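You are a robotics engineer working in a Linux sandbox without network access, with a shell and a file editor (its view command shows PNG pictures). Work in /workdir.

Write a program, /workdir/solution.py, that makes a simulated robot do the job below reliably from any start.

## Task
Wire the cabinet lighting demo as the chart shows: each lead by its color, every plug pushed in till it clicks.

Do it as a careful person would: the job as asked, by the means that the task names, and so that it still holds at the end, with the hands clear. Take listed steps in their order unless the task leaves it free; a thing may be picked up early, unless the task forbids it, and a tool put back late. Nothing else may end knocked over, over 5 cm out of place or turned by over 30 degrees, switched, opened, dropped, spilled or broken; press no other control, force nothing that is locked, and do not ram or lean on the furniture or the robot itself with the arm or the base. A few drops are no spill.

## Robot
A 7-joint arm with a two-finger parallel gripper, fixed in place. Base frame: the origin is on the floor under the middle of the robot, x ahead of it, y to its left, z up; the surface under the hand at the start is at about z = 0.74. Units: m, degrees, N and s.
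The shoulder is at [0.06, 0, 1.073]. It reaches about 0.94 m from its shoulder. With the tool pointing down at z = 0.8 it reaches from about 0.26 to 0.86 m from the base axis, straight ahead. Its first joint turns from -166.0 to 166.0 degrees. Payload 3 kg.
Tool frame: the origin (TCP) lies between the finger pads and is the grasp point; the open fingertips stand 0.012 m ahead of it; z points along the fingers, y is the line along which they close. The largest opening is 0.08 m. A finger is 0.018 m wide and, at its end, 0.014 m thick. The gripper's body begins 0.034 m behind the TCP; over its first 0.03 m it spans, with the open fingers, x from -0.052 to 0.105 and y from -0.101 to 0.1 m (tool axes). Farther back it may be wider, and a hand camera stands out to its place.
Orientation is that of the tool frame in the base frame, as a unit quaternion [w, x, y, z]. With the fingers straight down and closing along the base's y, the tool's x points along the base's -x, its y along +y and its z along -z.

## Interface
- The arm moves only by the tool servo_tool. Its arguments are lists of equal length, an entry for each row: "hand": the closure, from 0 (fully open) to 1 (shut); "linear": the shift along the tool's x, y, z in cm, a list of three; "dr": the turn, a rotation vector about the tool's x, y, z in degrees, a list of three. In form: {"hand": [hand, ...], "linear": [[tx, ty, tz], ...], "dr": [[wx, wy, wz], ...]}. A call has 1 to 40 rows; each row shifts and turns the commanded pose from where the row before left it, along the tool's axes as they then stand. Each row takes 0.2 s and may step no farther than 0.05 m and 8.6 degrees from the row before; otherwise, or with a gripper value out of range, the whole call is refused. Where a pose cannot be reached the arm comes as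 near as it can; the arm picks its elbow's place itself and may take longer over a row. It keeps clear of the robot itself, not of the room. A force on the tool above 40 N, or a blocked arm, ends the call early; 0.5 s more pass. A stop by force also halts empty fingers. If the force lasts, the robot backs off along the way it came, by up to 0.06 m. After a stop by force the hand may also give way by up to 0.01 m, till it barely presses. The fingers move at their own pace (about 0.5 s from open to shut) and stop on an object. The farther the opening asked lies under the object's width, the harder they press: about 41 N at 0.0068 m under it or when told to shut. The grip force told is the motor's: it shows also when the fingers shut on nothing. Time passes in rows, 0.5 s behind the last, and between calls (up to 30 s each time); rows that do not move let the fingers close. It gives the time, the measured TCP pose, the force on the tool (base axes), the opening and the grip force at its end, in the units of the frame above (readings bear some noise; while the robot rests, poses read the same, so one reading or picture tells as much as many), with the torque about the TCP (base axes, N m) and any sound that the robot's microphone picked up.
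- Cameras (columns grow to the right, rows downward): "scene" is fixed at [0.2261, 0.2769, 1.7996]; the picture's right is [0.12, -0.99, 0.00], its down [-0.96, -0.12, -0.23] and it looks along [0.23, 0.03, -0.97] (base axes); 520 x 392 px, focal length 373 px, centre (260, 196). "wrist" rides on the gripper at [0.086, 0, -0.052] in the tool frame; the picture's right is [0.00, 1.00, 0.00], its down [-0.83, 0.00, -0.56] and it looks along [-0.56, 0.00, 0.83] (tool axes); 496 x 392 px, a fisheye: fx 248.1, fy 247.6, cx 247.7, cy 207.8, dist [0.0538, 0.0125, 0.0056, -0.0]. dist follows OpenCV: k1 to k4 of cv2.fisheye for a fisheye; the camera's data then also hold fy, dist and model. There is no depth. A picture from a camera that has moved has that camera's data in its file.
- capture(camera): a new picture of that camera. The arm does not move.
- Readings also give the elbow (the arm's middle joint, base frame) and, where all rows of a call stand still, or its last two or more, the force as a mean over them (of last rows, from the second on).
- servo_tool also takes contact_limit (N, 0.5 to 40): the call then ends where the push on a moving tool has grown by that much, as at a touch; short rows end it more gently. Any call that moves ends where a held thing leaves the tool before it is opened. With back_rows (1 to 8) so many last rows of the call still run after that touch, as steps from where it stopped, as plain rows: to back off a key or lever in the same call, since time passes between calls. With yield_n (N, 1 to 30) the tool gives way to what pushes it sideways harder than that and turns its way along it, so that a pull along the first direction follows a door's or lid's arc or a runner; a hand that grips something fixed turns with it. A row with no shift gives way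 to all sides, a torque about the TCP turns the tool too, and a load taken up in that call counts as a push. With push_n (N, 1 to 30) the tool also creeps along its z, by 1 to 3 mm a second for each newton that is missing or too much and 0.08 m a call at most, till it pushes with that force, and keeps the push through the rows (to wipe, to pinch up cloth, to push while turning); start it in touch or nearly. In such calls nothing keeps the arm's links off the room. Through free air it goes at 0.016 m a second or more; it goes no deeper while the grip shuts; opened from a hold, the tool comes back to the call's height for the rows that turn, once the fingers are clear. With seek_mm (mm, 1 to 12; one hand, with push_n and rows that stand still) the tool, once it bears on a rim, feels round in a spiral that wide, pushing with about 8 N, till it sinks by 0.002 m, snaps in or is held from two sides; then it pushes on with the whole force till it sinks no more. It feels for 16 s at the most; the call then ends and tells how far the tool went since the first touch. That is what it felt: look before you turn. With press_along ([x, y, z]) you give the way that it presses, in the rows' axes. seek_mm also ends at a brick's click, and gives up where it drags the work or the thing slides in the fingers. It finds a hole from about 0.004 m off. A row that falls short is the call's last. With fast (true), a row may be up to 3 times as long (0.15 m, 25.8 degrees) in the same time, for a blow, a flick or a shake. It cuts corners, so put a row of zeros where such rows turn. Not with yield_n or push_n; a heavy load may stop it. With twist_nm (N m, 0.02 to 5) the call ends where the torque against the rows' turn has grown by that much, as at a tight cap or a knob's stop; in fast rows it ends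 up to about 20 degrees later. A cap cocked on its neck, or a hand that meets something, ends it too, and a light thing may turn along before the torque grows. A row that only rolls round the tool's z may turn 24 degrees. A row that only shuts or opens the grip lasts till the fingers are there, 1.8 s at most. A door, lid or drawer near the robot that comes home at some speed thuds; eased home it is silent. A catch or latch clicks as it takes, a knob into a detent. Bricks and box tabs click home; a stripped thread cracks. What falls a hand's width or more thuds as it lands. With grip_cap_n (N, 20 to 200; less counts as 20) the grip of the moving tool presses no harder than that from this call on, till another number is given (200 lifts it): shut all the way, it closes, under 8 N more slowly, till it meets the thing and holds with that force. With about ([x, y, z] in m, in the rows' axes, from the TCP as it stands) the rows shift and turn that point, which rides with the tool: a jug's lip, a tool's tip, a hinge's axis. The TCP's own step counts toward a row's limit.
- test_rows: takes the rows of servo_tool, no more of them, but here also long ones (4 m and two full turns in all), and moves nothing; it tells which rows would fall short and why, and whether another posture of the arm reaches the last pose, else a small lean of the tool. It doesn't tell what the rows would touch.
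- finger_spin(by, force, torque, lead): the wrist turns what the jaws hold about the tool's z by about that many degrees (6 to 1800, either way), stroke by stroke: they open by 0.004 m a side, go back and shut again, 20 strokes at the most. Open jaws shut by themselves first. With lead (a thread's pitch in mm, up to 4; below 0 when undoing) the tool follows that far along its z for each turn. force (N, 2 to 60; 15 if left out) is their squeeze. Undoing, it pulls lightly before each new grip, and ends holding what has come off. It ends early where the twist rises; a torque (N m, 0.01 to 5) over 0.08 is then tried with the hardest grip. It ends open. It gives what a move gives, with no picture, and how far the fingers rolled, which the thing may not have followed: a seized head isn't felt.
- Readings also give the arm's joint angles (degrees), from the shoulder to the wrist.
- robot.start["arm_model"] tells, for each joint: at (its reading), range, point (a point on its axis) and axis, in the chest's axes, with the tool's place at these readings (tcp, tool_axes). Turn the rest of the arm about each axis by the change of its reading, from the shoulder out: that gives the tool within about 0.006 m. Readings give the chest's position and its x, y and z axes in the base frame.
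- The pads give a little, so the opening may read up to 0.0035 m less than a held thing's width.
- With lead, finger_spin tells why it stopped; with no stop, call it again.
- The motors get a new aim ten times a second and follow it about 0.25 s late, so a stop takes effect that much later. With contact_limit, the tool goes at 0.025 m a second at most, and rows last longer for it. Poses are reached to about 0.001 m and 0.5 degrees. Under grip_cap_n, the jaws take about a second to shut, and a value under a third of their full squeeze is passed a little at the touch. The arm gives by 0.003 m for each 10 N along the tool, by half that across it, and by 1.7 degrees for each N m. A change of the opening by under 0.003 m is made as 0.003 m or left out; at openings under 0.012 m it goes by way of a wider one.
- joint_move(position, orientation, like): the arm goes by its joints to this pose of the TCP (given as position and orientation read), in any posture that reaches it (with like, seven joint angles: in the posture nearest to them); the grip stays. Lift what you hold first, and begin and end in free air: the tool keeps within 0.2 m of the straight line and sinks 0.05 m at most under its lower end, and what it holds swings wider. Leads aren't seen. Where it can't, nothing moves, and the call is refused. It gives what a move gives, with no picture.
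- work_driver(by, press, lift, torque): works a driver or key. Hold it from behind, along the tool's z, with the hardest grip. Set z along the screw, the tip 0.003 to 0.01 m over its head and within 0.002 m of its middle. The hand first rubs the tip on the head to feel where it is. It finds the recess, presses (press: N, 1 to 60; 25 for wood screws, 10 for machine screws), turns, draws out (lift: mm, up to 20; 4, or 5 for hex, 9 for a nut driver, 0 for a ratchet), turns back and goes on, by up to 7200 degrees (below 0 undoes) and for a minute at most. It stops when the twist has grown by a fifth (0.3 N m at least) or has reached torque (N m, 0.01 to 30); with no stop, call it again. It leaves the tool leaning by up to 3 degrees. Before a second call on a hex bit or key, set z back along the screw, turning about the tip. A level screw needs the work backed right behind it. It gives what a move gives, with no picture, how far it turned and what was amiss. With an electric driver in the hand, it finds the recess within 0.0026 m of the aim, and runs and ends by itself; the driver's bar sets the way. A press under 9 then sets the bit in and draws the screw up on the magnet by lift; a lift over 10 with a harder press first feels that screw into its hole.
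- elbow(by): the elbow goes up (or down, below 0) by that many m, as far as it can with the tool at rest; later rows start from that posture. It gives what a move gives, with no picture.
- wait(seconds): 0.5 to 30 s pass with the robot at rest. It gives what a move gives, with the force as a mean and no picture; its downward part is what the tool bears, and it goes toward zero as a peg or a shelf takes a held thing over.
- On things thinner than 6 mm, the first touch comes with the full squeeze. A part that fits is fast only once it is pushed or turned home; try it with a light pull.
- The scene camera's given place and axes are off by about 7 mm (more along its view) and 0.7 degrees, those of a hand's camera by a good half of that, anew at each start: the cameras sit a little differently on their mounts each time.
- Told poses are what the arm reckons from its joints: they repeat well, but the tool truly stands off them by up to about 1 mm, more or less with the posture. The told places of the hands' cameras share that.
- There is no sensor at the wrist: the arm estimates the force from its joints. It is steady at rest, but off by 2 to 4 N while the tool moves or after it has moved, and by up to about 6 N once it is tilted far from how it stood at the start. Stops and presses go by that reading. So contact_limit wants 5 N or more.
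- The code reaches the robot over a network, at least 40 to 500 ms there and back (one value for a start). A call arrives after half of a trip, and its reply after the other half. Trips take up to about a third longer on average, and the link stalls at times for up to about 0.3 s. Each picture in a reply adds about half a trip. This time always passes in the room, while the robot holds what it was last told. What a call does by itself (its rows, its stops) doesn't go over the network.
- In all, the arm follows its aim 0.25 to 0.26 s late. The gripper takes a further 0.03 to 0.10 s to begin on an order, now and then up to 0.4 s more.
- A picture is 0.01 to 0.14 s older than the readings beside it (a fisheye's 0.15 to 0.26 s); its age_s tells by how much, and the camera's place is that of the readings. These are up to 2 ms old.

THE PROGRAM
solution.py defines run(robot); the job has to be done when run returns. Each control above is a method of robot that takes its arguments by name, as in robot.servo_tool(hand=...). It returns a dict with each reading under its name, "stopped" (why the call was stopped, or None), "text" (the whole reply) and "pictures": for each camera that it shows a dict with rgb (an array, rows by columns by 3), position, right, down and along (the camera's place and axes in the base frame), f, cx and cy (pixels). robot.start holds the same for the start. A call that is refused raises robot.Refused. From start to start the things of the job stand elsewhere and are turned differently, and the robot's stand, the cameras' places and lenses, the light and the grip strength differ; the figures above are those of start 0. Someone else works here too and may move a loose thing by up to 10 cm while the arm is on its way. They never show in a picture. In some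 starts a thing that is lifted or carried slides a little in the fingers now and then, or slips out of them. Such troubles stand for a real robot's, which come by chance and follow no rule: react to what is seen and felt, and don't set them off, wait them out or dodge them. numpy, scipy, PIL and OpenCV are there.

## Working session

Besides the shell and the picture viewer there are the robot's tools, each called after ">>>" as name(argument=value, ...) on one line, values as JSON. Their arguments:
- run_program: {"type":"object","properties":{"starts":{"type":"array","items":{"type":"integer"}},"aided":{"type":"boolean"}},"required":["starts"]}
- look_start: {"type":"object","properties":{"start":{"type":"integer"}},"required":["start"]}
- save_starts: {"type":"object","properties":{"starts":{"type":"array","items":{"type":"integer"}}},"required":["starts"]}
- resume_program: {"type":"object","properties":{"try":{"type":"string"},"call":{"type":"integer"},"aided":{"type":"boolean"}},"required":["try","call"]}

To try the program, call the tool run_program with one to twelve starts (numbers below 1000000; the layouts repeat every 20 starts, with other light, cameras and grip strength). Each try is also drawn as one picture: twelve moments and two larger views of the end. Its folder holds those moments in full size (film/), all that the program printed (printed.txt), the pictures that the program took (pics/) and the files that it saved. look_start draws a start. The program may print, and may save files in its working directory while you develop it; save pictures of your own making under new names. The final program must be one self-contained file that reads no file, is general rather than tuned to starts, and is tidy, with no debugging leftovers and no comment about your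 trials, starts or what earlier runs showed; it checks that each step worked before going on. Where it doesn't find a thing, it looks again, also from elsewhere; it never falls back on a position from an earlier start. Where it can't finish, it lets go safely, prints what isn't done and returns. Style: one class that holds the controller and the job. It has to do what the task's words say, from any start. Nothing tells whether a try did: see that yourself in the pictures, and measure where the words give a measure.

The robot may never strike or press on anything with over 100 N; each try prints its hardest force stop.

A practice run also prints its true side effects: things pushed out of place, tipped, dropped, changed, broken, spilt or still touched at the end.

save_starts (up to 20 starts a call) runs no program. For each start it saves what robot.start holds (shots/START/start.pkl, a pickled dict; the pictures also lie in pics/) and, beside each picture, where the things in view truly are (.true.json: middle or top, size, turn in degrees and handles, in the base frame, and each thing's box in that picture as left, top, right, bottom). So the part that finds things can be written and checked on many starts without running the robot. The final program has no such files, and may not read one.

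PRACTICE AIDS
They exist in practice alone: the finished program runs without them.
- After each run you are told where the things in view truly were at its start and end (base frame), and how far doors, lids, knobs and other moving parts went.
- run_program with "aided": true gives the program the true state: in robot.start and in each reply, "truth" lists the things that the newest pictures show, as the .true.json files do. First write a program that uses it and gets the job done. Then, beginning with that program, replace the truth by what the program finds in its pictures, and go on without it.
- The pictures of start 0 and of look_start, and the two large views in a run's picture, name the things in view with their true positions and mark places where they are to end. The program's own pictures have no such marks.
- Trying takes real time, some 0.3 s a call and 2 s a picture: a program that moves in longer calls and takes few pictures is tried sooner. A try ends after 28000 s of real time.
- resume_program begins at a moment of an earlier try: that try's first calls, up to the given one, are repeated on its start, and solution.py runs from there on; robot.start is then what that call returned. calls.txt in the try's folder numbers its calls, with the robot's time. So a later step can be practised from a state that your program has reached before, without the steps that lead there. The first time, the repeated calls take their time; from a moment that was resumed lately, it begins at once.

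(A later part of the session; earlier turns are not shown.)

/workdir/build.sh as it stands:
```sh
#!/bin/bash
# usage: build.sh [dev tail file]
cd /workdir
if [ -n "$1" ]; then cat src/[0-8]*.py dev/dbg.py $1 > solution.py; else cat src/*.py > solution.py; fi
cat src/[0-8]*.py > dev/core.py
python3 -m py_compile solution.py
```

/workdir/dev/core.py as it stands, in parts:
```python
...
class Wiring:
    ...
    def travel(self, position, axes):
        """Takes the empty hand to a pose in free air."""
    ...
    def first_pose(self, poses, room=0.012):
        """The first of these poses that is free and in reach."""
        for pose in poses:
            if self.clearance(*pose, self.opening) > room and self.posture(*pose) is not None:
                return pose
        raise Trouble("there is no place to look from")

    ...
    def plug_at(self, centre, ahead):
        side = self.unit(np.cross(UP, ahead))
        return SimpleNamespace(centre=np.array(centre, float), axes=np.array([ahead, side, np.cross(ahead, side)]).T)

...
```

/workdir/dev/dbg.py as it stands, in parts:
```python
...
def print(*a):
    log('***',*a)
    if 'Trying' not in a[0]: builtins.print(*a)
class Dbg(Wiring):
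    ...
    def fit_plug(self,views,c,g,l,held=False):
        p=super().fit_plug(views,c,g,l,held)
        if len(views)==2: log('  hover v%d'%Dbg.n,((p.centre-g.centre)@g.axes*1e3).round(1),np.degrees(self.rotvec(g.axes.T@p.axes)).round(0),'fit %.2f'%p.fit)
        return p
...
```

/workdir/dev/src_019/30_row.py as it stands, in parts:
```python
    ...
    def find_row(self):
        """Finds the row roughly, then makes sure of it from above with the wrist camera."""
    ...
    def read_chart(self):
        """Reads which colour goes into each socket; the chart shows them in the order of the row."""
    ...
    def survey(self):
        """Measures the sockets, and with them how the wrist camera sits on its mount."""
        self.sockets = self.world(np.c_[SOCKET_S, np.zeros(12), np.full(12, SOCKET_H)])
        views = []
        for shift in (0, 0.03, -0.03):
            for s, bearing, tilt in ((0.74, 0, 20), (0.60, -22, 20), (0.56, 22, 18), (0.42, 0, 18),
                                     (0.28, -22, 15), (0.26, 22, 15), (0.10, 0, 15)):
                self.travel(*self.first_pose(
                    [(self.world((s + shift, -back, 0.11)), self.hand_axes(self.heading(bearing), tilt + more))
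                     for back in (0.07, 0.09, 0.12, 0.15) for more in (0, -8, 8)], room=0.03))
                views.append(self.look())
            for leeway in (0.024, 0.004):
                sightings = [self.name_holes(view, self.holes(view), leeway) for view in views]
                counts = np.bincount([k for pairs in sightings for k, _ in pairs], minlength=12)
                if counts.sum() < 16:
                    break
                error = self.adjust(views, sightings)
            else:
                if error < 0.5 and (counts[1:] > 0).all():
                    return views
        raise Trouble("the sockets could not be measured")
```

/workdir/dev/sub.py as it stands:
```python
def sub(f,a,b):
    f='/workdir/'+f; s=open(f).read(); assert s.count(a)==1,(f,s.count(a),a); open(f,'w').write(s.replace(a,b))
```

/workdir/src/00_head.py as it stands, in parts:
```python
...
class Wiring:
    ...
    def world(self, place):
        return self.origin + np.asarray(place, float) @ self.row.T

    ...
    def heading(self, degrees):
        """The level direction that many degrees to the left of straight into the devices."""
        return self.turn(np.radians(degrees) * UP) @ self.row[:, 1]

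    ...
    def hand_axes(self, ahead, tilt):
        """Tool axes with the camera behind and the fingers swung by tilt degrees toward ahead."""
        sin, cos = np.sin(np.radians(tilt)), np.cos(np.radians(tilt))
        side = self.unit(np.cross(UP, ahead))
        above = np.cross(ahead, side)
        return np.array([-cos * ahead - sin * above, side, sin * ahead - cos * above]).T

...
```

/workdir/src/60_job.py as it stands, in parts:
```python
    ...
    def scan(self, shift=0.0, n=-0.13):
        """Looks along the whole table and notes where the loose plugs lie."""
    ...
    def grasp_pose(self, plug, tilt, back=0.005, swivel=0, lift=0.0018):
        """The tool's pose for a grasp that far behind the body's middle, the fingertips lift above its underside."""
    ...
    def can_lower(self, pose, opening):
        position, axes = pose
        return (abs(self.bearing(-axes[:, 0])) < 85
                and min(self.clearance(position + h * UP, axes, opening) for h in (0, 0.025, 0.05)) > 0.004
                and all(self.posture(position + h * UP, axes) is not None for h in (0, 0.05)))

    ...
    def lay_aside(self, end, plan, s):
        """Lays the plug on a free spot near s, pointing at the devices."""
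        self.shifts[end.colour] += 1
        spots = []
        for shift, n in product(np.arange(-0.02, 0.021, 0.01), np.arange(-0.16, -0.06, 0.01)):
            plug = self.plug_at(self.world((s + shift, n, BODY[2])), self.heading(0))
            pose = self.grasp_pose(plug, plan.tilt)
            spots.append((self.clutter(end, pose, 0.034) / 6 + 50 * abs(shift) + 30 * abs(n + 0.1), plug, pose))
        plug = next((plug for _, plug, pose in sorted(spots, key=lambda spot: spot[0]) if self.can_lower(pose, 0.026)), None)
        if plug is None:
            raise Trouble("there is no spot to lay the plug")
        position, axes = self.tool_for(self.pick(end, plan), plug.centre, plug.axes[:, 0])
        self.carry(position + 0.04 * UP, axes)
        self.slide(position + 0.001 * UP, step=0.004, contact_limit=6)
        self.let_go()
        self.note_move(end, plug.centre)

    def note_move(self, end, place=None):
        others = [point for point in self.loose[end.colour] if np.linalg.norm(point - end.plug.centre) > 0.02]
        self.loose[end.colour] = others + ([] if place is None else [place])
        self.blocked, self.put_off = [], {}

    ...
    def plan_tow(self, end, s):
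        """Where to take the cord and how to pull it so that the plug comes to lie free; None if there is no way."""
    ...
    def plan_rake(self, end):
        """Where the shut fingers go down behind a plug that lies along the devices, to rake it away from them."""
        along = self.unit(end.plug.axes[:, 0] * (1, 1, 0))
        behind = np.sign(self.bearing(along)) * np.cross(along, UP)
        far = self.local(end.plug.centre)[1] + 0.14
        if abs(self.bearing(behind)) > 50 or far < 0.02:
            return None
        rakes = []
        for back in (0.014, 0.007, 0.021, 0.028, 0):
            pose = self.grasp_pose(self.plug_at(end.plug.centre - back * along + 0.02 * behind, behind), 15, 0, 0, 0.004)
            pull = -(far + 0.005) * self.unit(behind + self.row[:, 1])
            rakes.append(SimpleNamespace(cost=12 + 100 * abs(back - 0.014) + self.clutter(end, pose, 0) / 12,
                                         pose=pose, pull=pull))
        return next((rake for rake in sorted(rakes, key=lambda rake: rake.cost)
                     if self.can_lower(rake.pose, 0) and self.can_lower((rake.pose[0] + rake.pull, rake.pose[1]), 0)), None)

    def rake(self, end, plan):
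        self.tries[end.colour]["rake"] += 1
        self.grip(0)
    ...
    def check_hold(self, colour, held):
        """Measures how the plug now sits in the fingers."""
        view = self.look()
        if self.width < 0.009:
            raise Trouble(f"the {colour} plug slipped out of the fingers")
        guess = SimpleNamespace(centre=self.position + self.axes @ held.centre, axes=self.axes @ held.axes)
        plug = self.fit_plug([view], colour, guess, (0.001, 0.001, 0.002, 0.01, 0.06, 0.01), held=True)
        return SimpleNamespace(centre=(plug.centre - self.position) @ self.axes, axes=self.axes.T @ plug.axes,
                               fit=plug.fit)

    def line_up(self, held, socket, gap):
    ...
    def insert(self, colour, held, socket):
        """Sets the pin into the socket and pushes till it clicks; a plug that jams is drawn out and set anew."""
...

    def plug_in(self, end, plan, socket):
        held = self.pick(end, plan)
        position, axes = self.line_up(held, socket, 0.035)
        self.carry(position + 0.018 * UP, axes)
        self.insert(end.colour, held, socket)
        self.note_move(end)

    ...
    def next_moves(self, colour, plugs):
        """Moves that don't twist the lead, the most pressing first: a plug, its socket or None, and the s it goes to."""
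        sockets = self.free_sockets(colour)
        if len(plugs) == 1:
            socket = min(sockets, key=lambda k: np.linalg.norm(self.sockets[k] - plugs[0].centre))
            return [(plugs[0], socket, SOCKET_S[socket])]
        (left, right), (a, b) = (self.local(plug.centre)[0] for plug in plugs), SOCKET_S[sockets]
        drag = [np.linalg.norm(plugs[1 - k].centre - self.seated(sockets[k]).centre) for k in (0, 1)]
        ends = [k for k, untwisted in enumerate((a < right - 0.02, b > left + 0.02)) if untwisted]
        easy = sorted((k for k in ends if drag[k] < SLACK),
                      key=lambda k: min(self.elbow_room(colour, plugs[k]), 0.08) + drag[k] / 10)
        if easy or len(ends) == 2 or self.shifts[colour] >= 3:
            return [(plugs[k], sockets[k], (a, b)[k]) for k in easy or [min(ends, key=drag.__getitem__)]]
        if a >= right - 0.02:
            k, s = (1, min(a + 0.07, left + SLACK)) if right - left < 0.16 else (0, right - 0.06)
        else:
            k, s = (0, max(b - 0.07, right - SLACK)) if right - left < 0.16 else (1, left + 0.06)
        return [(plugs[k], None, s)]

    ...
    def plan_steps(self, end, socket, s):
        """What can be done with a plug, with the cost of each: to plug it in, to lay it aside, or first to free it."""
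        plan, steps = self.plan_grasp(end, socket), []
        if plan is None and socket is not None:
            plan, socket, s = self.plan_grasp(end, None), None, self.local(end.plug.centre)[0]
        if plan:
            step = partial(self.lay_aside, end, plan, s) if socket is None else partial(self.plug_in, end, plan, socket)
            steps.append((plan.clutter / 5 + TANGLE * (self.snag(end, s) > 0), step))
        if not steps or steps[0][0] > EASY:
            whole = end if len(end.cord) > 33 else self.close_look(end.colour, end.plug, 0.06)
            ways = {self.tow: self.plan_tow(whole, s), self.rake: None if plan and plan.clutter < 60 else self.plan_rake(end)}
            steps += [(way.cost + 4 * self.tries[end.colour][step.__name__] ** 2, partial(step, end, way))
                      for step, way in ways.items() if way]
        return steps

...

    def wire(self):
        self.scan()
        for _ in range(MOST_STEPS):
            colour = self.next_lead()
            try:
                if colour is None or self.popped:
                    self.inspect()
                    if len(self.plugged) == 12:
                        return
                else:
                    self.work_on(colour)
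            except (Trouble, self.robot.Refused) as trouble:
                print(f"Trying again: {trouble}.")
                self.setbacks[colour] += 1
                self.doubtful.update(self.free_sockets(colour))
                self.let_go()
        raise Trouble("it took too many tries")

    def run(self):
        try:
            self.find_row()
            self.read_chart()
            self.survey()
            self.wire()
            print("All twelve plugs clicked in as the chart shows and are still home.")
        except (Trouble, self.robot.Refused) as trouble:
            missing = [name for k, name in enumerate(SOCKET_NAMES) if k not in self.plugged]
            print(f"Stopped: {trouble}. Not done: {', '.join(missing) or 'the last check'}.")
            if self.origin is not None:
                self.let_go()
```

```bash
cd /workdir; dev/sum.sh 022 60 | sed -n '/start110/,/start116/p' | cut -c1-200; cat dev/lg.sh; ls runs | tail -15
```

```text
== 022_start110 real 1069 cpu 26 tows 2 rakes 0 asides 3 pushes 18 seeks 6 OK
 STOP t378 row 7: F chg aske w 0.0112 F [0.3, -0.7, -0.3] [ 0.352 -0.028 0.039]
 STOP t416 row 11: F chg ask w 0.0112 F [1.6, 0.3, 1.2] [ 0.602 -0.106 0.017]
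 STOP t446 row 11: F chg ask w 0.0241 F [0.9, -0.3, 1.6] [ 0.456 -0.201 0.016]
*** Trying again: the fingers met something on their way down.
 STOP t504 row 8: F chg aske w 0.0112 F [0.7, -1.1, 0.6] [ 0.533 -0.025 0.039]
 STOP t738 row 7: F chg aske w 0.0112 F [0.6, -0.1, 0.5] [ 0.735 -0.026 0.04 ]
 hold v74 d [-0.2 0.5 -0.8] [-0.1 -7.9 0.2] fit 0.76 w 0.0112 F [ 2. -0. 3.]
 STOP t820 row 9: F chg aske w 0.0112 F [-0.8, -2.1, 3.9] [ 0.488 -0.034 0.044]
 seek [0. 1.3 1.1] -> [0.3 5.1 3.1] 17.6s [ 0. -7. 1.] NO SNAP
 push [0.3 5.1 3.1] -> [0.2 5.2 3.1] 2.5s [ 1. -3. 1.] NO SNAP
 seek [ 0.4 -4.5 0. ] -> [0.9 7.7 6.5] 18.1s [ 1. -7. 1.] NO SNAP
 push [0.9 7.7 6.5] -> [ 2.4 19.7 13.2] 3.5s [-11. -10. 10.] NO SNAP
 hold v76 d [-0.5 0.8 -3. ] [-0.1 3.4 0.5] fit 0.44 w 0.0113 F [3. 2. 2.]
 seek [ 0.2 -4.2 -0.3] -> [ 2.7 21.7 -5.7] 19.1s [ 1. -7. 1.] NO SNAP
 push [ 2.7 21.7 -5.7] -> [ 0.3 19.8 -4.1] 2.4s [ 1. 1. -1.] NO SNAP
*** Trying again: the red plug did not click in splitter A.
 STOP t907 row 5: F chg aske w 0.0113 F [1.2, -0.3, 2.9] [ 0.491 -0.1 0.031]
 seat 5 v89 [ 0.9 -0.7 -0.1] b2 fit 0.89 rel 0.86
 seat 4 v90 [ 1.8 -1.3 -0.1] b4 fit 0.89 rel 1.61
 seat 0 v94 [-0.1 -1.5 0.1] b1 fit 0.90 rel 1.82
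 seat 0 v95 [ 0.1 -1.2 -0.1] b1 fit 0.90 rel 1.47
 push [-0.5 9.1 -0.3] -> [-0.5 10.1 -0.2] 3.5s [1. 1. 1.] NO SNAP
 seat 4 v98 [ 1.8 -1.2 -0.1] b5 fit 0.89 rel 1.45
 push [-0.2 9.5 -0.7] -> [-0.3 10.6 -0.5] 3.3s [ 1. -18. 7.] NO SNAP
 push [ 0.4 11. -1.4] -> [ 0.3 11.5 -1.5] 3.0s [ -2. -20. 8.] NO SNAP
 seat 8 v107 [-2.2 -0.8 -0.1] b-4 fit 0.87 rel 0.97
 seat 8 v116 [-2.1 -0.7 -0.1] b-3 fit 0.89 rel 0.90
 push [ 0.3 10.9 -1.6] -> [ 0.7 11.6 -1.7] 3.0s [ 3. -0. 1.] NO SNAP
 hover v132 [ 4. 0.2 -2.6] [ 1. -3. 0.] fit 0.83
 push [ 0.2 14.6 -2.9] -> [ 0.5 15.1 -2.8] 2.7s [ -5. -15. 4.] NO SNAP
 seat 11 v146 [-0.5 -0.7 -0.1] b0 fit 0.85 rel 1.60
 hover v147 [ 7.5 0. -5. ] [-1. -3. -1.] fit 0.85
 push [ 0.2 16.7 -5.3] -> [ 0.4 17. -5.3] 2.6s [ 1. -1. 2.] NO SNAP
 seat 0 v160 [-0.3 -0.6 -0.1] b0 fit 0.88 rel 0.88
  ... 34
== 022_start116 real 608 cpu 19 tows 2 rakes 0 asides 3 pushes 11 seeks 1 OK
#!/bin/bash
grep -v "^ seat\|  hover\|  hold\|  push.*OK\|  seek.*OK\|^row\|^adjust\|^chart\|  shut w11\|nose\|> None cord.*None" /workdir/runs/$1/log.txt | sed 's/row [0-9]*: the force on the tool changed by as much as was aske\? / /; s/array//g; s/  */ /g; s/Trying again: //; s/ f0\.[0-9]* s[01]\.[0-9]*//g; s/ tilt.*//' | grep -v "STOP.*w 0.011. F.*0.0[34].\]" | grep -v "^BLUE\|^GREEN\|^RED\|^ORANGE\|^PURPLE\|^YELLOW" | cut -c1-110
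020_start97
020_start99
021_start117
022_start103
022_start104
022_start105
022_start106
022_start110
022_start116
022_start118
022_start126
022_start127
022_start137
022_start157
022_start177
```

```bash
cd /workdir; grep -n "" runs/022_start110/log.txt | sed -n '/v70/,/v86/p' | cut -c1-200 | head -70; cat dev/g2.py
```

```text
123: seat 10 v70 [-0.2  1.  -0.2] b0 fit 0.88 rel -1.60
124:RED t754 v71 (0.709 -0.125 b-34 f0.62 s0.73)
125: take (0.709 -0.125 b-34 f0.62 s0.73) v71 -> 6 cord 40 {'green': 8} clut 114 tilt 15 back 5 sw -12 op 31
126: tow snag 0.008 ('3.1 op16', array([ 0.681, -0.192,  0.013]), array([ 0.004, -0.045,  0.003]), array([ 0.7  , -0.164,  0.006]))
127:  TOW
128:  shut w2.0 h13.0
129:RED t778 v72 (0.680 -0.154 b6 f0.87 s0.95)
130: take (0.680 -0.154 b6 f0.87 s0.95) v72 -> 6 cord 40 {} clut 24 tilt 15 back 13 sw 0 op 19
131:  hover v73 [ 0.2  0.2 -0.4] [-4.  0.  0.] fit 0.86
132:  shut w11.2 h16.0
133:  nose
134:  hold v74 d [-0.2  0.5 -0.8] [-0.1 -7.9  0.2] fit 0.76 w 0.0112 F [ 2. -0.  3.]
135:  STOP t820 row 9: the force on the tool changed by as much as was aske w 0.0112 F [-0.8, -2.1, 3.9] [ 0.488 -0.034  0.044]
136:  seek [0.  1.3 1.1] -> [0.3 5.1 3.1] 17.6s [ 0. -7.  1.] NO SNAP
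137:  STOP t840 row 9: the force on the tool changed by as much as was aske w 0.0112 F [-1.2, -3.2, 0.9] [ 0.489 -0.029  0.047]
138:  push [0.3 5.1 3.1] -> [0.2 5.2 3.1] 2.5s [ 1. -3.  1.] NO SNAP
139:  hold v75 d [ 0.4  0.3 -2. ] [-0.  -1.5 -0. ] fit 0.70 w 0.0112 F [1. 2. 2.]
140:  seek [ 0.4 -4.5  0. ] -> [0.9 7.7 6.5] 18.1s [ 1. -7.  1.] NO SNAP
141:  push [0.9 7.7 6.5] -> [ 2.4 19.7 13.2] 3.5s [-11. -10.  10.] NO SNAP
142:  hold v76 d [-0.5  0.8 -3. ] [-0.1  3.4  0.5] fit 0.44 w 0.0113 F [3. 2. 2.]
143:  seek [ 0.2 -4.2 -0.3] -> [ 2.7 21.7 -5.7] 19.1s [ 1. -7.  1.] NO SNAP
144:  push [ 2.7 21.7 -5.7] -> [ 0.3 19.8 -4.1] 2.4s [ 1.  1. -1.] NO SNAP
145:*** Trying again: the red plug did not click in splitter A.
146:  STOP t907 row 5: the force on the tool changed by as much as was aske w 0.0113 F [1.2, -0.3, 2.9] [ 0.491 -0.1    0.031]
147: seat 6 v77 None
148:RED t918 v78 (0.498 -0.094 b36 f0.85 s0.86)
149: take (0.498 -0.093 b36 f0.78 s0.85) v79 -> 6 cord 40 {} clut 31 tilt 15 back 13 sw 0 op 19
150:  hover v80 [-0.4  0.3  0.1] [-1.  1. -1.] fit 0.82
151:  shut w11.2 h17.2
152:  nose
153:  hold v81 d [1.3 0.5 0.5] [-0.1  1.1  0.3] fit 0.72 w 0.0112 F [1. 1. 1.]
154:  push [-0.2  3.4 -0.1] -> [-0.1 11.5 -0.5] 4.6s [ -2. -21.   6.] OK
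155: seat 6 v82 [-0.1  0.5  0.1] b0 fit 0.88 rel -1.14
156: seat 11 v83 [-0.5 -0.1 -0.2] b0 fit 0.87 rel 0.17
157: seat 10 v84 [-0.6  0.5 -0.2] b-1 fit 0.89 rel 0.48
158: seat 9 v85 [-0.2  0.3 -0.3] b0 fit 0.76 rel 0.40
159: seat 8 v86 [-1.9 -0.5 -0.1] b-4 fit 0.90 rel 0.71
from off import *
import sys
n=int(sys.argv[1]); ims=[]
for a in sys.argv[2:]:
    r,i=a.split(':'); w,v=mk(r,int(i)); im=np.ascontiguousarray(u8(v.rgb)[::-1,::-1]); cv2.putText(im,a,(5,20),0,0.6,(0,255,255),2); ims.append(im)
save('g.png',grid(ims,n))
```

```bash
cd /workdir; cat dev/dbg.py | head -150; cat dev/t_run.py dev/t_drop.py; awk 'length>120{print FILENAME": "FNR": "length}' src/*.py; python3 -m pyflakes --version; python3 -m vulture --version
```

```text
import pickle, time, builtins
PIN_TIP=0.024
LOG=open('log.txt','w',buffering=1)
def log(*a): builtins.print(*a,file=LOG)
def print(*a):
    log('***',*a)
    if 'Trying' not in a[0]: builtins.print(*a)
class Dbg(Wiring):
    n=0
    def look(self,camera='wrist'):
        v=super().look(camera); Dbg.n+=1; v.id=Dbg.n
        d=dict(v.__dict__); d['rgb']=v.rgb.astype(np.uint8)
        pickle.dump((d,self.state()),open('v%03d.pkl'%Dbg.n,'wb'))
        return v
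    def state(self): return {k:getattr(self,k) for k in ('mount','white','origin','row','sockets','wanted','plugged','loose','lies_under','shifts','tries','setbacks','doubtful','blocked','clicked','pushes','put_off','deepest')}
    def take(self,r):
        self.clock=r.get('clock'); self.force=np.array(r.get('mean force',r['force']))
        if r.get('stopped') and 'sank' not in r['stopped']: log('  STOP t%.0f'%self.clock,r['stopped'][11:70],'w',r['grip_width'],'F',r['force'],self.local(r['position']).round(3))
        if r.get('heard') and r['heard']!='snap': log('  HEARD t%.0f'%self.clock,r['heard'])
        return super().take(r)
    def adjust(self,v,s):
        e=super().adjust(v,s); log('adjust %.2f'%e,[len(x) for x in s],(self.mount*1e3).round(1),self.origin.round(4),'%.2f'%np.degrees(np.arctan2(self.row[1,1],self.row[0,1]))); return e
    def row_guess(self,v):
        g=super().row_guess(v); log('row %.2f'%g[0],g[1].round(3),np.degrees(g[2]).round(1)); return g
    def chart_readings(self,v):
        R=super().chart_readings(v); log('chart',[(''.join(c[0] for c in k),n) for k,n in R.most_common(3)]); return R
    def P(self,p): return '(%.3f %.3f b%.0f f%.2f s%.2f)'%(*self.local(p.centre)[:2],self.bearing(p.axes[:,0]),p.fit,getattr(p,'score',0))
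    def scan(self,*a):
        super().scan(*a); log('scan',a,'v%d'%Dbg.n,{c[0]:[self.local(p)[:2].round(2).tolist() for p in L] for c,L in self.loose.items()}); log('under',{k[0]:''.join(x[0] for x in v) for k,v in self.lies_under.items() if v})
    def find_lead(self,c):
        plugs,v=super().find_lead(c); log('%s t%.0f v%d'%(c.upper(),self.clock,v.id),*[self.P(p) for p in plugs]); return plugs,v
    def plan_grasp(self,end,socket):
        p=super().plan_grasp(end,socket)
        log(' take',self.P(end.plug),'v%d'%end.view.id,'->',socket,'cord',len(end.cord),{k:int(v*1e3) for k,v in end.covers.items()},p and 'clut %.0f tilt %d back %.0f sw %d op %.0f'%(p.clutter,p.tilt,p.back*1e3,p.swivel,p.opening*1e3)); return p
    def plan_tow(self,end,s):
        p=super().plan_tow(end,s); log(' tow snag %.3f'%self.snag(end,s),p and ('%.1f op%.0f'%(p.cost,p.opening*1e3),self.local(p.pose[0]).round(3),((p.goal[0]-p.pose[0])@self.row).round(3),self.local(p.plug.centre).round(3))); return p
    def plan_rake(self,end):
        p=super().plan_rake(end)
        if p: log(' rake','%.1f'%p.cost,self.local(p.pose[0]).round(3),(p.pull@self.row).round(3))
        return p
    def rake(self,e,p): log('  RAKE'); return super().rake(e,p)
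    def tow(self,e,p): log('  TOW'); return super().tow(e,p)
    def fit_plug(self,views,c,g,l,held=False):
        p=super().fit_plug(views,c,g,l,held)
        if len(views)==2: log('  hover v%d'%Dbg.n,((p.centre-g.centre)@g.axes*1e3).round(1),np.degrees(self.rotvec(g.axes.T@p.axes)).round(0),'fit %.2f'%p.fit)
        return p
    def grip(self,o):
        super().grip(o)
        if o==0: log('  shut w%.1f h%.1f'%(self.width*1e3,self.local(self.position)[2]*1e3))
    def lay_aside(self,end,plan,s):
        log(' aside %.3f'%s); return super().lay_aside(end,plan,s)
    def check_hold(self,c,held):
        h=super().check_hold(c,held); self.held=h
        log('  hold v%d d'%Dbg.n,((h.centre-held.centre)@held.axes*1e3).round(1),np.degrees(self.rotvec(held.axes.T@h.axes)).round(1),'fit %.2f'%h.fit,'w',self.width,'F',(self.force@self.row).round(0))
        pickle.dump((held,h,c),open('h%03d.pkl'%Dbg.n,'wb')); return h
    def insert(self,c,held,socket):
        self.socket=socket; return super().insert(c,held,socket)
    def tip(self): return ((self.position+self.axes@(self.held.centre+PIN_TIP*self.held.axes[:,0])-self.sockets[self.socket])@self.row*1e3).round(1)
    def pushed(self,name,f,x):
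        a=self.tip(); t=self.clock; c=self.clicks; f(x)
        log('  '+name,a,'->',self.tip(),'%.1fs'%(self.clock-t),(self.force@self.row).round(0),'OK' if self.clicks>c else 'NO SNAP')
    def push(self,x): self.pushed('push',super().push,x)
    def seek(self,x): self.pushed('seek',super().seek,x)
    def grasp(self,end,plan,**k):
        self.held=super().grasp(end,plan,**k)
        if end.nose_covered: log('  nose')
        return self.held
    def reseat(self,c,k): self.socket=k; return super().reseat(c,k)
    def seating(self,k):
        p,view=super().seating(k)
        log(' seat',k,'v%d'%view.id,*(['None'] if p is None else [((p.centre-self.seated(k).centre)@self.row*1e3).round(1),'b%.0f fit %.2f'%(self.bearing(p.axes[:,0]),p.fit),'rel %.2f'%((p.out-self.deepest[k])*1e3)])); return p,view

def run(robot):
    t=time.time(); w=Dbg(robot); w.run(); log('real %.0f cpu %.0f'%(time.time()-t,time.process_time()))

class Drop(Dbg):
    rng=None; drops=0
    def carry(self,position,axes):
        if self.rng is None: self.rng=np.random.default_rng(int(abs(self.origin[0])*1e7)%100000)
        if self.drops<4 and self.rng.random()<0.3:
            self.drops+=1; share=self.rng.choice([0.0,0.4,0.8,1.0,1.0])
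            if share: super().carry(*self.between((self.position,self.axes),(position,axes),share))
            log('DROP at',share,self.local(self.position).round(3))
            Wiring.grip(self,0.03); self.robot.wait(seconds=0.5); Wiring.grip(self,0)
            raise Trouble('dropped on purpose')
        return super().carry(position,axes)
def run(robot):
    t=time.time(); w=Drop(robot); w.run(); log('real %.0f cpu %.0f'%(time.time()-t,time.process_time()))
src/60_job.py: 152: 125
src/60_job.py: 235: 121
src/60_job.py: 240: 124
src/60_job.py: 389: 121
src/60_job.py: 431: 126
python3.13: No module named pyflakes
python3.13: No module named vulture
```

```bash
cd /workdir/dev; cat fin.py; python3 fin.py 022_start110 022_start106 022_start137 022_start126; python3 -c "
from PIL import Image; print(Image.open('g.png').size)"
```

```text
from off import *
import sys
ims=[]
for r in sys.argv[1:]:
    n=len(glob.glob(f'/workdir/runs/{r}/v*.pkl'))
    acc=None
    for i in range(n-3,n+1):
        w,v=mk(r,i)
        P=w.plane(w.world((-0.02,0.03,0.022)),w.row[:,0],-w.row[:,1],(0.89,0.25),0.0012)
        px=w.project(v,P); im=w.sample(v.rgb,px); ok=w.sample(w.hidden(v),px,1)<0.5
        d=np.abs(w.local(P)[...,0]-w.local(v.position)[0])+10*(~ok)
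        if acc is None: acc,best=im,d
        else: m=d<best; acc[m]=im[m]; best=np.minimum(best,d)
    im=np.ascontiguousarray(u8(acc*1.15)); cv2.putText(im,r,(5,200),0,0.6,(0,255,255),2); ims.append(im)
save('g.png',grid(ims,2))
(1484, 418)
```

View /workdir/dev/g.png

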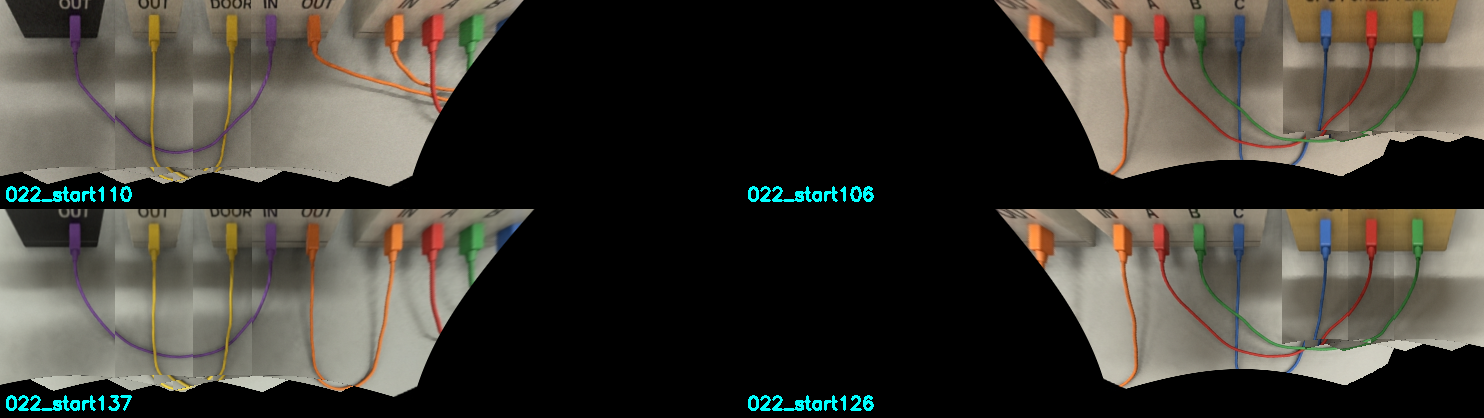

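```bash
cd /workdir; ls runs/022_start110 | grep -v "^v[0-9]\|^h[0-9]"; ls runs/022_start110/film; dev/lg.sh 022_start110 | head -80
```

```text
calls.txt
film
film.png
log.txt
pics
printed.txt
solution.py
00_0s.png
01_50s.png
02_88s.png
03_143s.png
04_206s.png
05_319s.png
06_440s.png
07_640s.png
08_748s.png
09_945s.png
10_1105s.png
11_1349s.png
scan () v13 {'r': [[0.71, -0.13], [0.78, -0.17]], 'o': [[0.37, -0.12], [0.29, -0.11]], 'y': [[0.02, -0.04], [0
under {'b': 'g'}
 take (0.238 -0.114 b1) v14 -> 3 cord 40 {} clut 0
 take (0.159 -0.112 b31) v18 -> 0 cord 40 {} clut 0
 take (0.101 -0.056 b-9) v22 -> None cord 39 {'purple': 48} clut 20
 aside 0.222
 take (0.025 -0.043 b16) v25 -> 1 cord 30 {} clut 0
 take (0.226 -0.097 b-22) v29 -> 2 cord 40 {'purple': 76} clut 0
 take (0.371 -0.117 b-1) v33 -> 5 cord 40 {} clut 0
 take (0.293 -0.110 b30) v37 -> 4 cord 40 {} clut 0
 take (0.518 -0.125 b13) v41 -> None cord 40 {} clut 0
 aside 0.602
 STOP t416 w 0.0112 F [1.6, 0.3, 1.2] [ 0.602 -0.106 0.017]
 take (0.441 -0.145 b14) v44 -> 7 cord 40 {'orange': 36} clut 100
 tow snag 0.036 ('38.2 op16', ([ 0.457, -0.201, 0.013]), ([-0.029, -0.069, 0.003]), ([ 0.434, -0.212, 0.006]))
 TOW
 STOP t438 w 0.016 F [-0.6, -1.1, 3.4] [ 0.457 -0.201 0.016]
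 STOP t446 w 0.0241 F [0.9, -0.3, 1.6] [ 0.456 -0.201 0.016]
*** the fingers met something on their way down.
 take (0.441 -0.145 b15) v48 -> 7 cord 40 {'orange': 40} clut 102
 tow snag 0.040 ('40.9 op16', ([ 0.463, -0.215, 0.013]), ([-0.023, -0.071, 0.003]), ([ 0.44 , -0.213, 0.006]))
 take (0.600 -0.099 b-17) v52 -> 11 cord 40 {} clut 0
 take (0.557 -0.089 b2) v56 -> None cord 40 {'green': 40} clut 15
 aside 0.646
 take (0.479 -0.088 b15) v59 -> 8 cord 40 {'orange': 52} clut 6
 take (0.647 -0.088 b-9) v63 -> 9 cord 40 {'green': 60} clut 0
 take (0.777 -0.168 b-33) v67 -> 10 cord 40 {} clut 0
 take (0.709 -0.125 b-34) v71 -> 6 cord 40 {'green': 8} clut 114
 tow snag 0.008 ('3.1 op16', ([ 0.681, -0.192, 0.013]), ([ 0.004, -0.045, 0.003]), ([ 0.7 , -0.164, 0.006]))
 TOW
 shut w2.0 h13.0
 take (0.680 -0.154 b6) v72 -> 6 cord 40 {} clut 24
 seek [0. 1.3 1.1] -> [0.3 5.1 3.1] 17.6s [ 0. -7. 1.] NO SNAP
 push [0.3 5.1 3.1] -> [0.2 5.2 3.1] 2.5s [ 1. -3. 1.] NO SNAP
 seek [ 0.4 -4.5 0. ] -> [0.9 7.7 6.5] 18.1s [ 1. -7. 1.] NO SNAP
 push [0.9 7.7 6.5] -> [ 2.4 19.7 13.2] 3.5s [-11. -10. 10.] NO SNAP
 seek [ 0.2 -4.2 -0.3] -> [ 2.7 21.7 -5.7] 19.1s [ 1. -7. 1.] NO SNAP
 push [ 2.7 21.7 -5.7] -> [ 0.3 19.8 -4.1] 2.4s [ 1. 1. -1.] NO SNAP
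*** the red plug did not click in splitter A.
 take (0.498 -0.093 b36) v79 -> 6 cord 40 {} clut 31
 take (0.070 -0.015 b1) v95 -> 0 cord 38 {} clut 41
 push [-0.5 9.1 -0.3] -> [-0.5 10.1 -0.2] 3.5s [1. 1. 1.] NO SNAP
 take (0.354 -0.015 b5) v98 -> 4 cord 1 {} clut 92
 push [-0.2 9.5 -0.7] -> [-0.3 10.6 -0.5] 3.3s [ 1. -18. 7.] NO SNAP
 take (0.445 -0.014 b1) v101 -> 5 cord 37 {'red': 100, 'green': 148, 'blue': 168} clut 67
 push [ 0.4 11. -1.4] -> [ 0.3 11.5 -1.5] 3.0s [ -2. -20. 8.] NO SNAP
 take (0.574 -0.015 b-3) v116 -> 8 cord 38 {'red': 132, 'orange': 84} clut 53
 push [ 0.3 10.9 -1.6] -> [ 0.7 11.6 -1.7] 3.0s [ 3. -0. 1.] NO SNAP
 take (0.735 -0.013 b-1) v131 -> 10 cord 40 {} clut 88
 push [ 0.2 14.6 -2.9] -> [ 0.5 15.1 -2.8] 2.7s [ -5. -15. 4.] NO SNAP
 take (0.790 -0.015 b0) v146 -> 11 cord 40 {} clut 57
 push [ 0.2 16.7 -5.3] -> [ 0.4 17. -5.3] 2.6s [ 1. -1. 2.] NO SNAP
*** All twelve plugs clicked in as the chart shows and are still home.
real 1069 cpu 26
```

View /workdir/runs/022_start110/film.png

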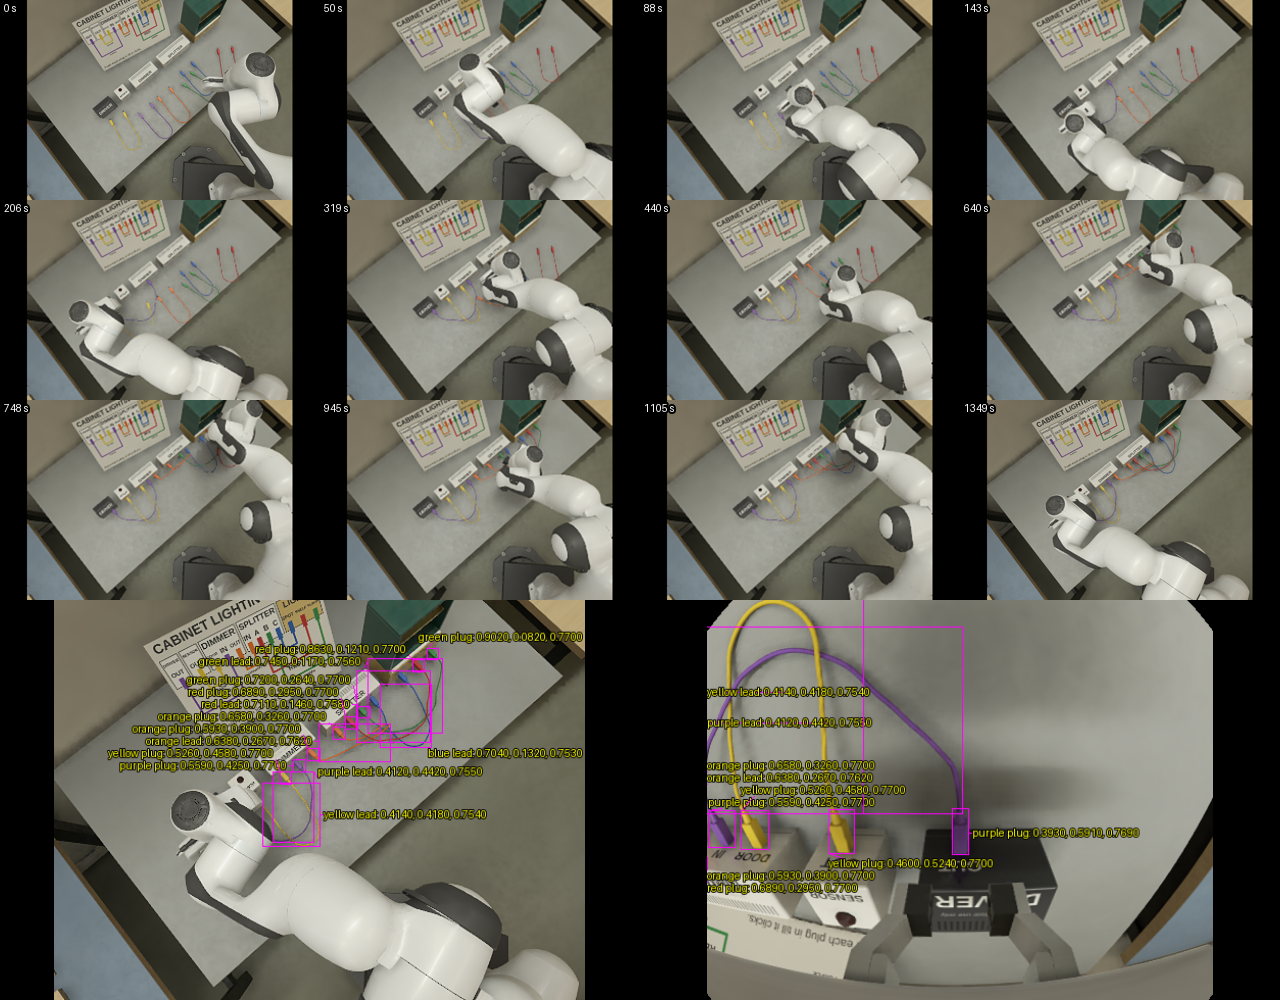

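```bash
cd /workdir; rm -rf dev/src_022; cp -r src dev/src_022; cat dev/sub.py; python3 - <<'EOF'
import sys; sys.path.insert(0,'dev')
from sub import sub
sub('src/30_row.py','''                    return views
''','''                    return
''')
sub('src/60_job.py','''        plug = next((plug for _, plug, pose in sorted(spots, key=lambda spot: spot[0]) if self.can_lower(pose, 0.026)), None)
''','''        spots.sort(key=lambda spot: spot[0])
        plug = next((plug for _, plug, pose in spots if self.can_lower(pose, 0.026)), None)
''')
sub('src/60_job.py','''    def note_move(self, end, place=None):
''','''    def note_move(self, end, place=None):
        """Notes that the plug now lies at that place, or is no longer loose."""
''')
sub('src/60_job.py','''            pose = self.grasp_pose(self.plug_at(end.plug.centre - back * along + 0.02 * behind, behind), 15, 0, 0, 0.004)
''','''            spot = self.plug_at(end.plug.centre - back * along + 0.02 * behind, behind)
            pose = self.grasp_pose(spot, 15, back=0, lift=0.004)
''')
sub('src/60_job.py','''                                         pose=pose, pull=pull))
        return next((rake for rake in sorted(rakes, key=lambda rake: rake.cost)
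                     if self.can_lower(rake.pose, 0) and self.can_lower((rake.pose[0] + rake.pull, rake.pose[1]), 0)), None)

    def rake(self, end, plan):
''','''                                         pose=pose, pull=pull, goal=(pose[0] + pull, pose[1])))
        return next((rake for rake in sorted(rakes, key=lambda rake: rake.cost)
                     if self.can_lower(rake.pose, 0) and self.can_lower(rake.goal, 0)), None)

    def rake(self, end, plan):
        """Draws a plug away from the devices with the shut fingers."""
''')
sub('src/60_job.py','''    def plug_in(self, end, plan, socket):
''','''    def plug_in(self, end, plan, socket):
        """Takes a loose plug to its socket and pushes it home."""
''')
sub('src/60_job.py','''        """Moves that don't twist the lead, the most pressing first: a plug, its socket or None, and the s it goes to."""
''','''        """Moves that don't twist the lead, the most pressing first: a plug, its socket or None, and its new s."""
''')
sub('src/60_job.py','''            ways = {self.tow: self.plan_tow(whole, s), self.rake: None if plan and plan.clutter < 60 else self.plan_rake(end)}
''','''            ways = {self.tow: self.plan_tow(whole, s),
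                    self.rake: None if plan and plan.clutter < 60 else self.plan_rake(end)}
''')
sub('src/60_job.py','''    def wire(self):
        self.scan()
''','''    def wire(self):
        """Works step by step till a last look at each socket shows its plug home."""
        self.scan()
''')
sub('src/60_job.py','''    def run(self):
        try:
            self.find_row()
            self.read_chart()
            self.survey()
            self.wire()
''','''    def run(self):
        try:
            self.find_row()
            self.read_chart()
            self.survey()
            self.wire()
            self.stand_back()
''')
sub('src/60_job.py','''    def run(self):
''','''    def stand_back(self):
        self.travel(*self.first_pose([(self.world((0.42, n, 0.28)), self.hand_axes(self.heading(0), 10))
                                      for n in (-0.16, -0.12, -0.2)]))

    def run(self):
''')
sub('src/60_job.py','''        return SimpleNamespace(centre=(plug.centre - self.position) @ self.axes, axes=self.axes.T @ plug.axes,
                               fit=plug.fit)
''','''        return SimpleNamespace(centre=(plug.centre - self.position) @ self.axes, axes=self.axes.T @ plug.axes)
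''')
EOF
sed -i "s/,'fit %.2f'%h.fit,'w',self.width/,'w',self.width/" dev/dbg.py; grep -n "hold v" dev/dbg.py dev/sum.sh; cat dev/sum.sh; awk 'length>120{print FILENAME": "FNR": "length}' src/*.py
```

```text
def sub(f,a,b):
    f='/workdir/'+f; s=open(f).read(); assert s.count(a)==1,(f,s.count(a),a); open(f,'w').write(s.replace(a,b))
dev/dbg.py:55:        log('  hold v%d d'%Dbg.n,((h.centre-held.centre)@held.axes*1e3).round(1),np.degrees(self.rotvec(held.axes.T@h.axes)).round(1),'w',self.width,'F',(self.force@self.row).round(0))
#!/usr/bin/env python3
import sys,glob,re
for d in sorted(glob.glob(f'/workdir/runs/{sys.argv[1]}_start*'),key=lambda d:int(d.split('start')[1])):
    L=open(d+'/log.txt').read().splitlines(); T='\n'.join(L)
    print('==',d.split('/')[-1],L[-1],'tows',T.count('  TOW'),'rakes',T.count('  RAKE'),'asides',T.count(' aside'),'pushes',T.count(' push'),'seeks',T.count(' seek'),'OK' if 'All twelve' in T else 'FAIL')
    n=0
    for i,l in enumerate(L):
        show=False
        if 'STOP' in l and ('40 N' in l or not re.search(r'shut w|STOP|  push',L[i+1]) ): show=True
        if re.search(r'HEARD|\*\*\*|NO SNAP',l) and 'All twelve' not in l: show=True
        if l.endswith('None') and 'tow None' not in l and 'seat' not in l: show=True
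        m=re.search(r'(hold|hover) v\d+ d? ?\[(.*?)\] \[(.*?)\] fit (\S+)',l)
        if m and (float(m[4])<0.45 or max(abs(float(x)) for x in m[2].split())>2.6 or abs(float(m[3].split()[1]))>(5 if m[1]=='hold' else 9)): show=True
        m=re.search(r'seat .*\[(.*?)\].*fit (\S+)',l)
        if m and (float(m[2])<0.5 or float(m[1].split()[1])<-0.5): show=True
        if show:
            n+=1
            if n<=int(sys.argv[2] if len(sys.argv)>2 else 12): print(re.sub(r' +',' ',l.replace('the force on the tool','F').replace('changed by as much as was','chg'))[:130])
    if n>12: print('  ...',n)
```

```bash
cd /workdir; python3 - <<'EOF'
import sys; sys.path.insert(0,'dev')
from sub import sub
sub('dev/dbg.py',"        p=super().fit_plug(views,c,g,l,held)\n","        p=super().fit_plug(views,c,g,l,held); self.last_fit=p.fit\n")
sub('dev/dbg.py',".round(1),'w',self.width",".round(1),'fit %.2f'%self.last_fit,'w',self.width")
EOF
./build.sh dev/t_run.py
```

```text
(no output)
```

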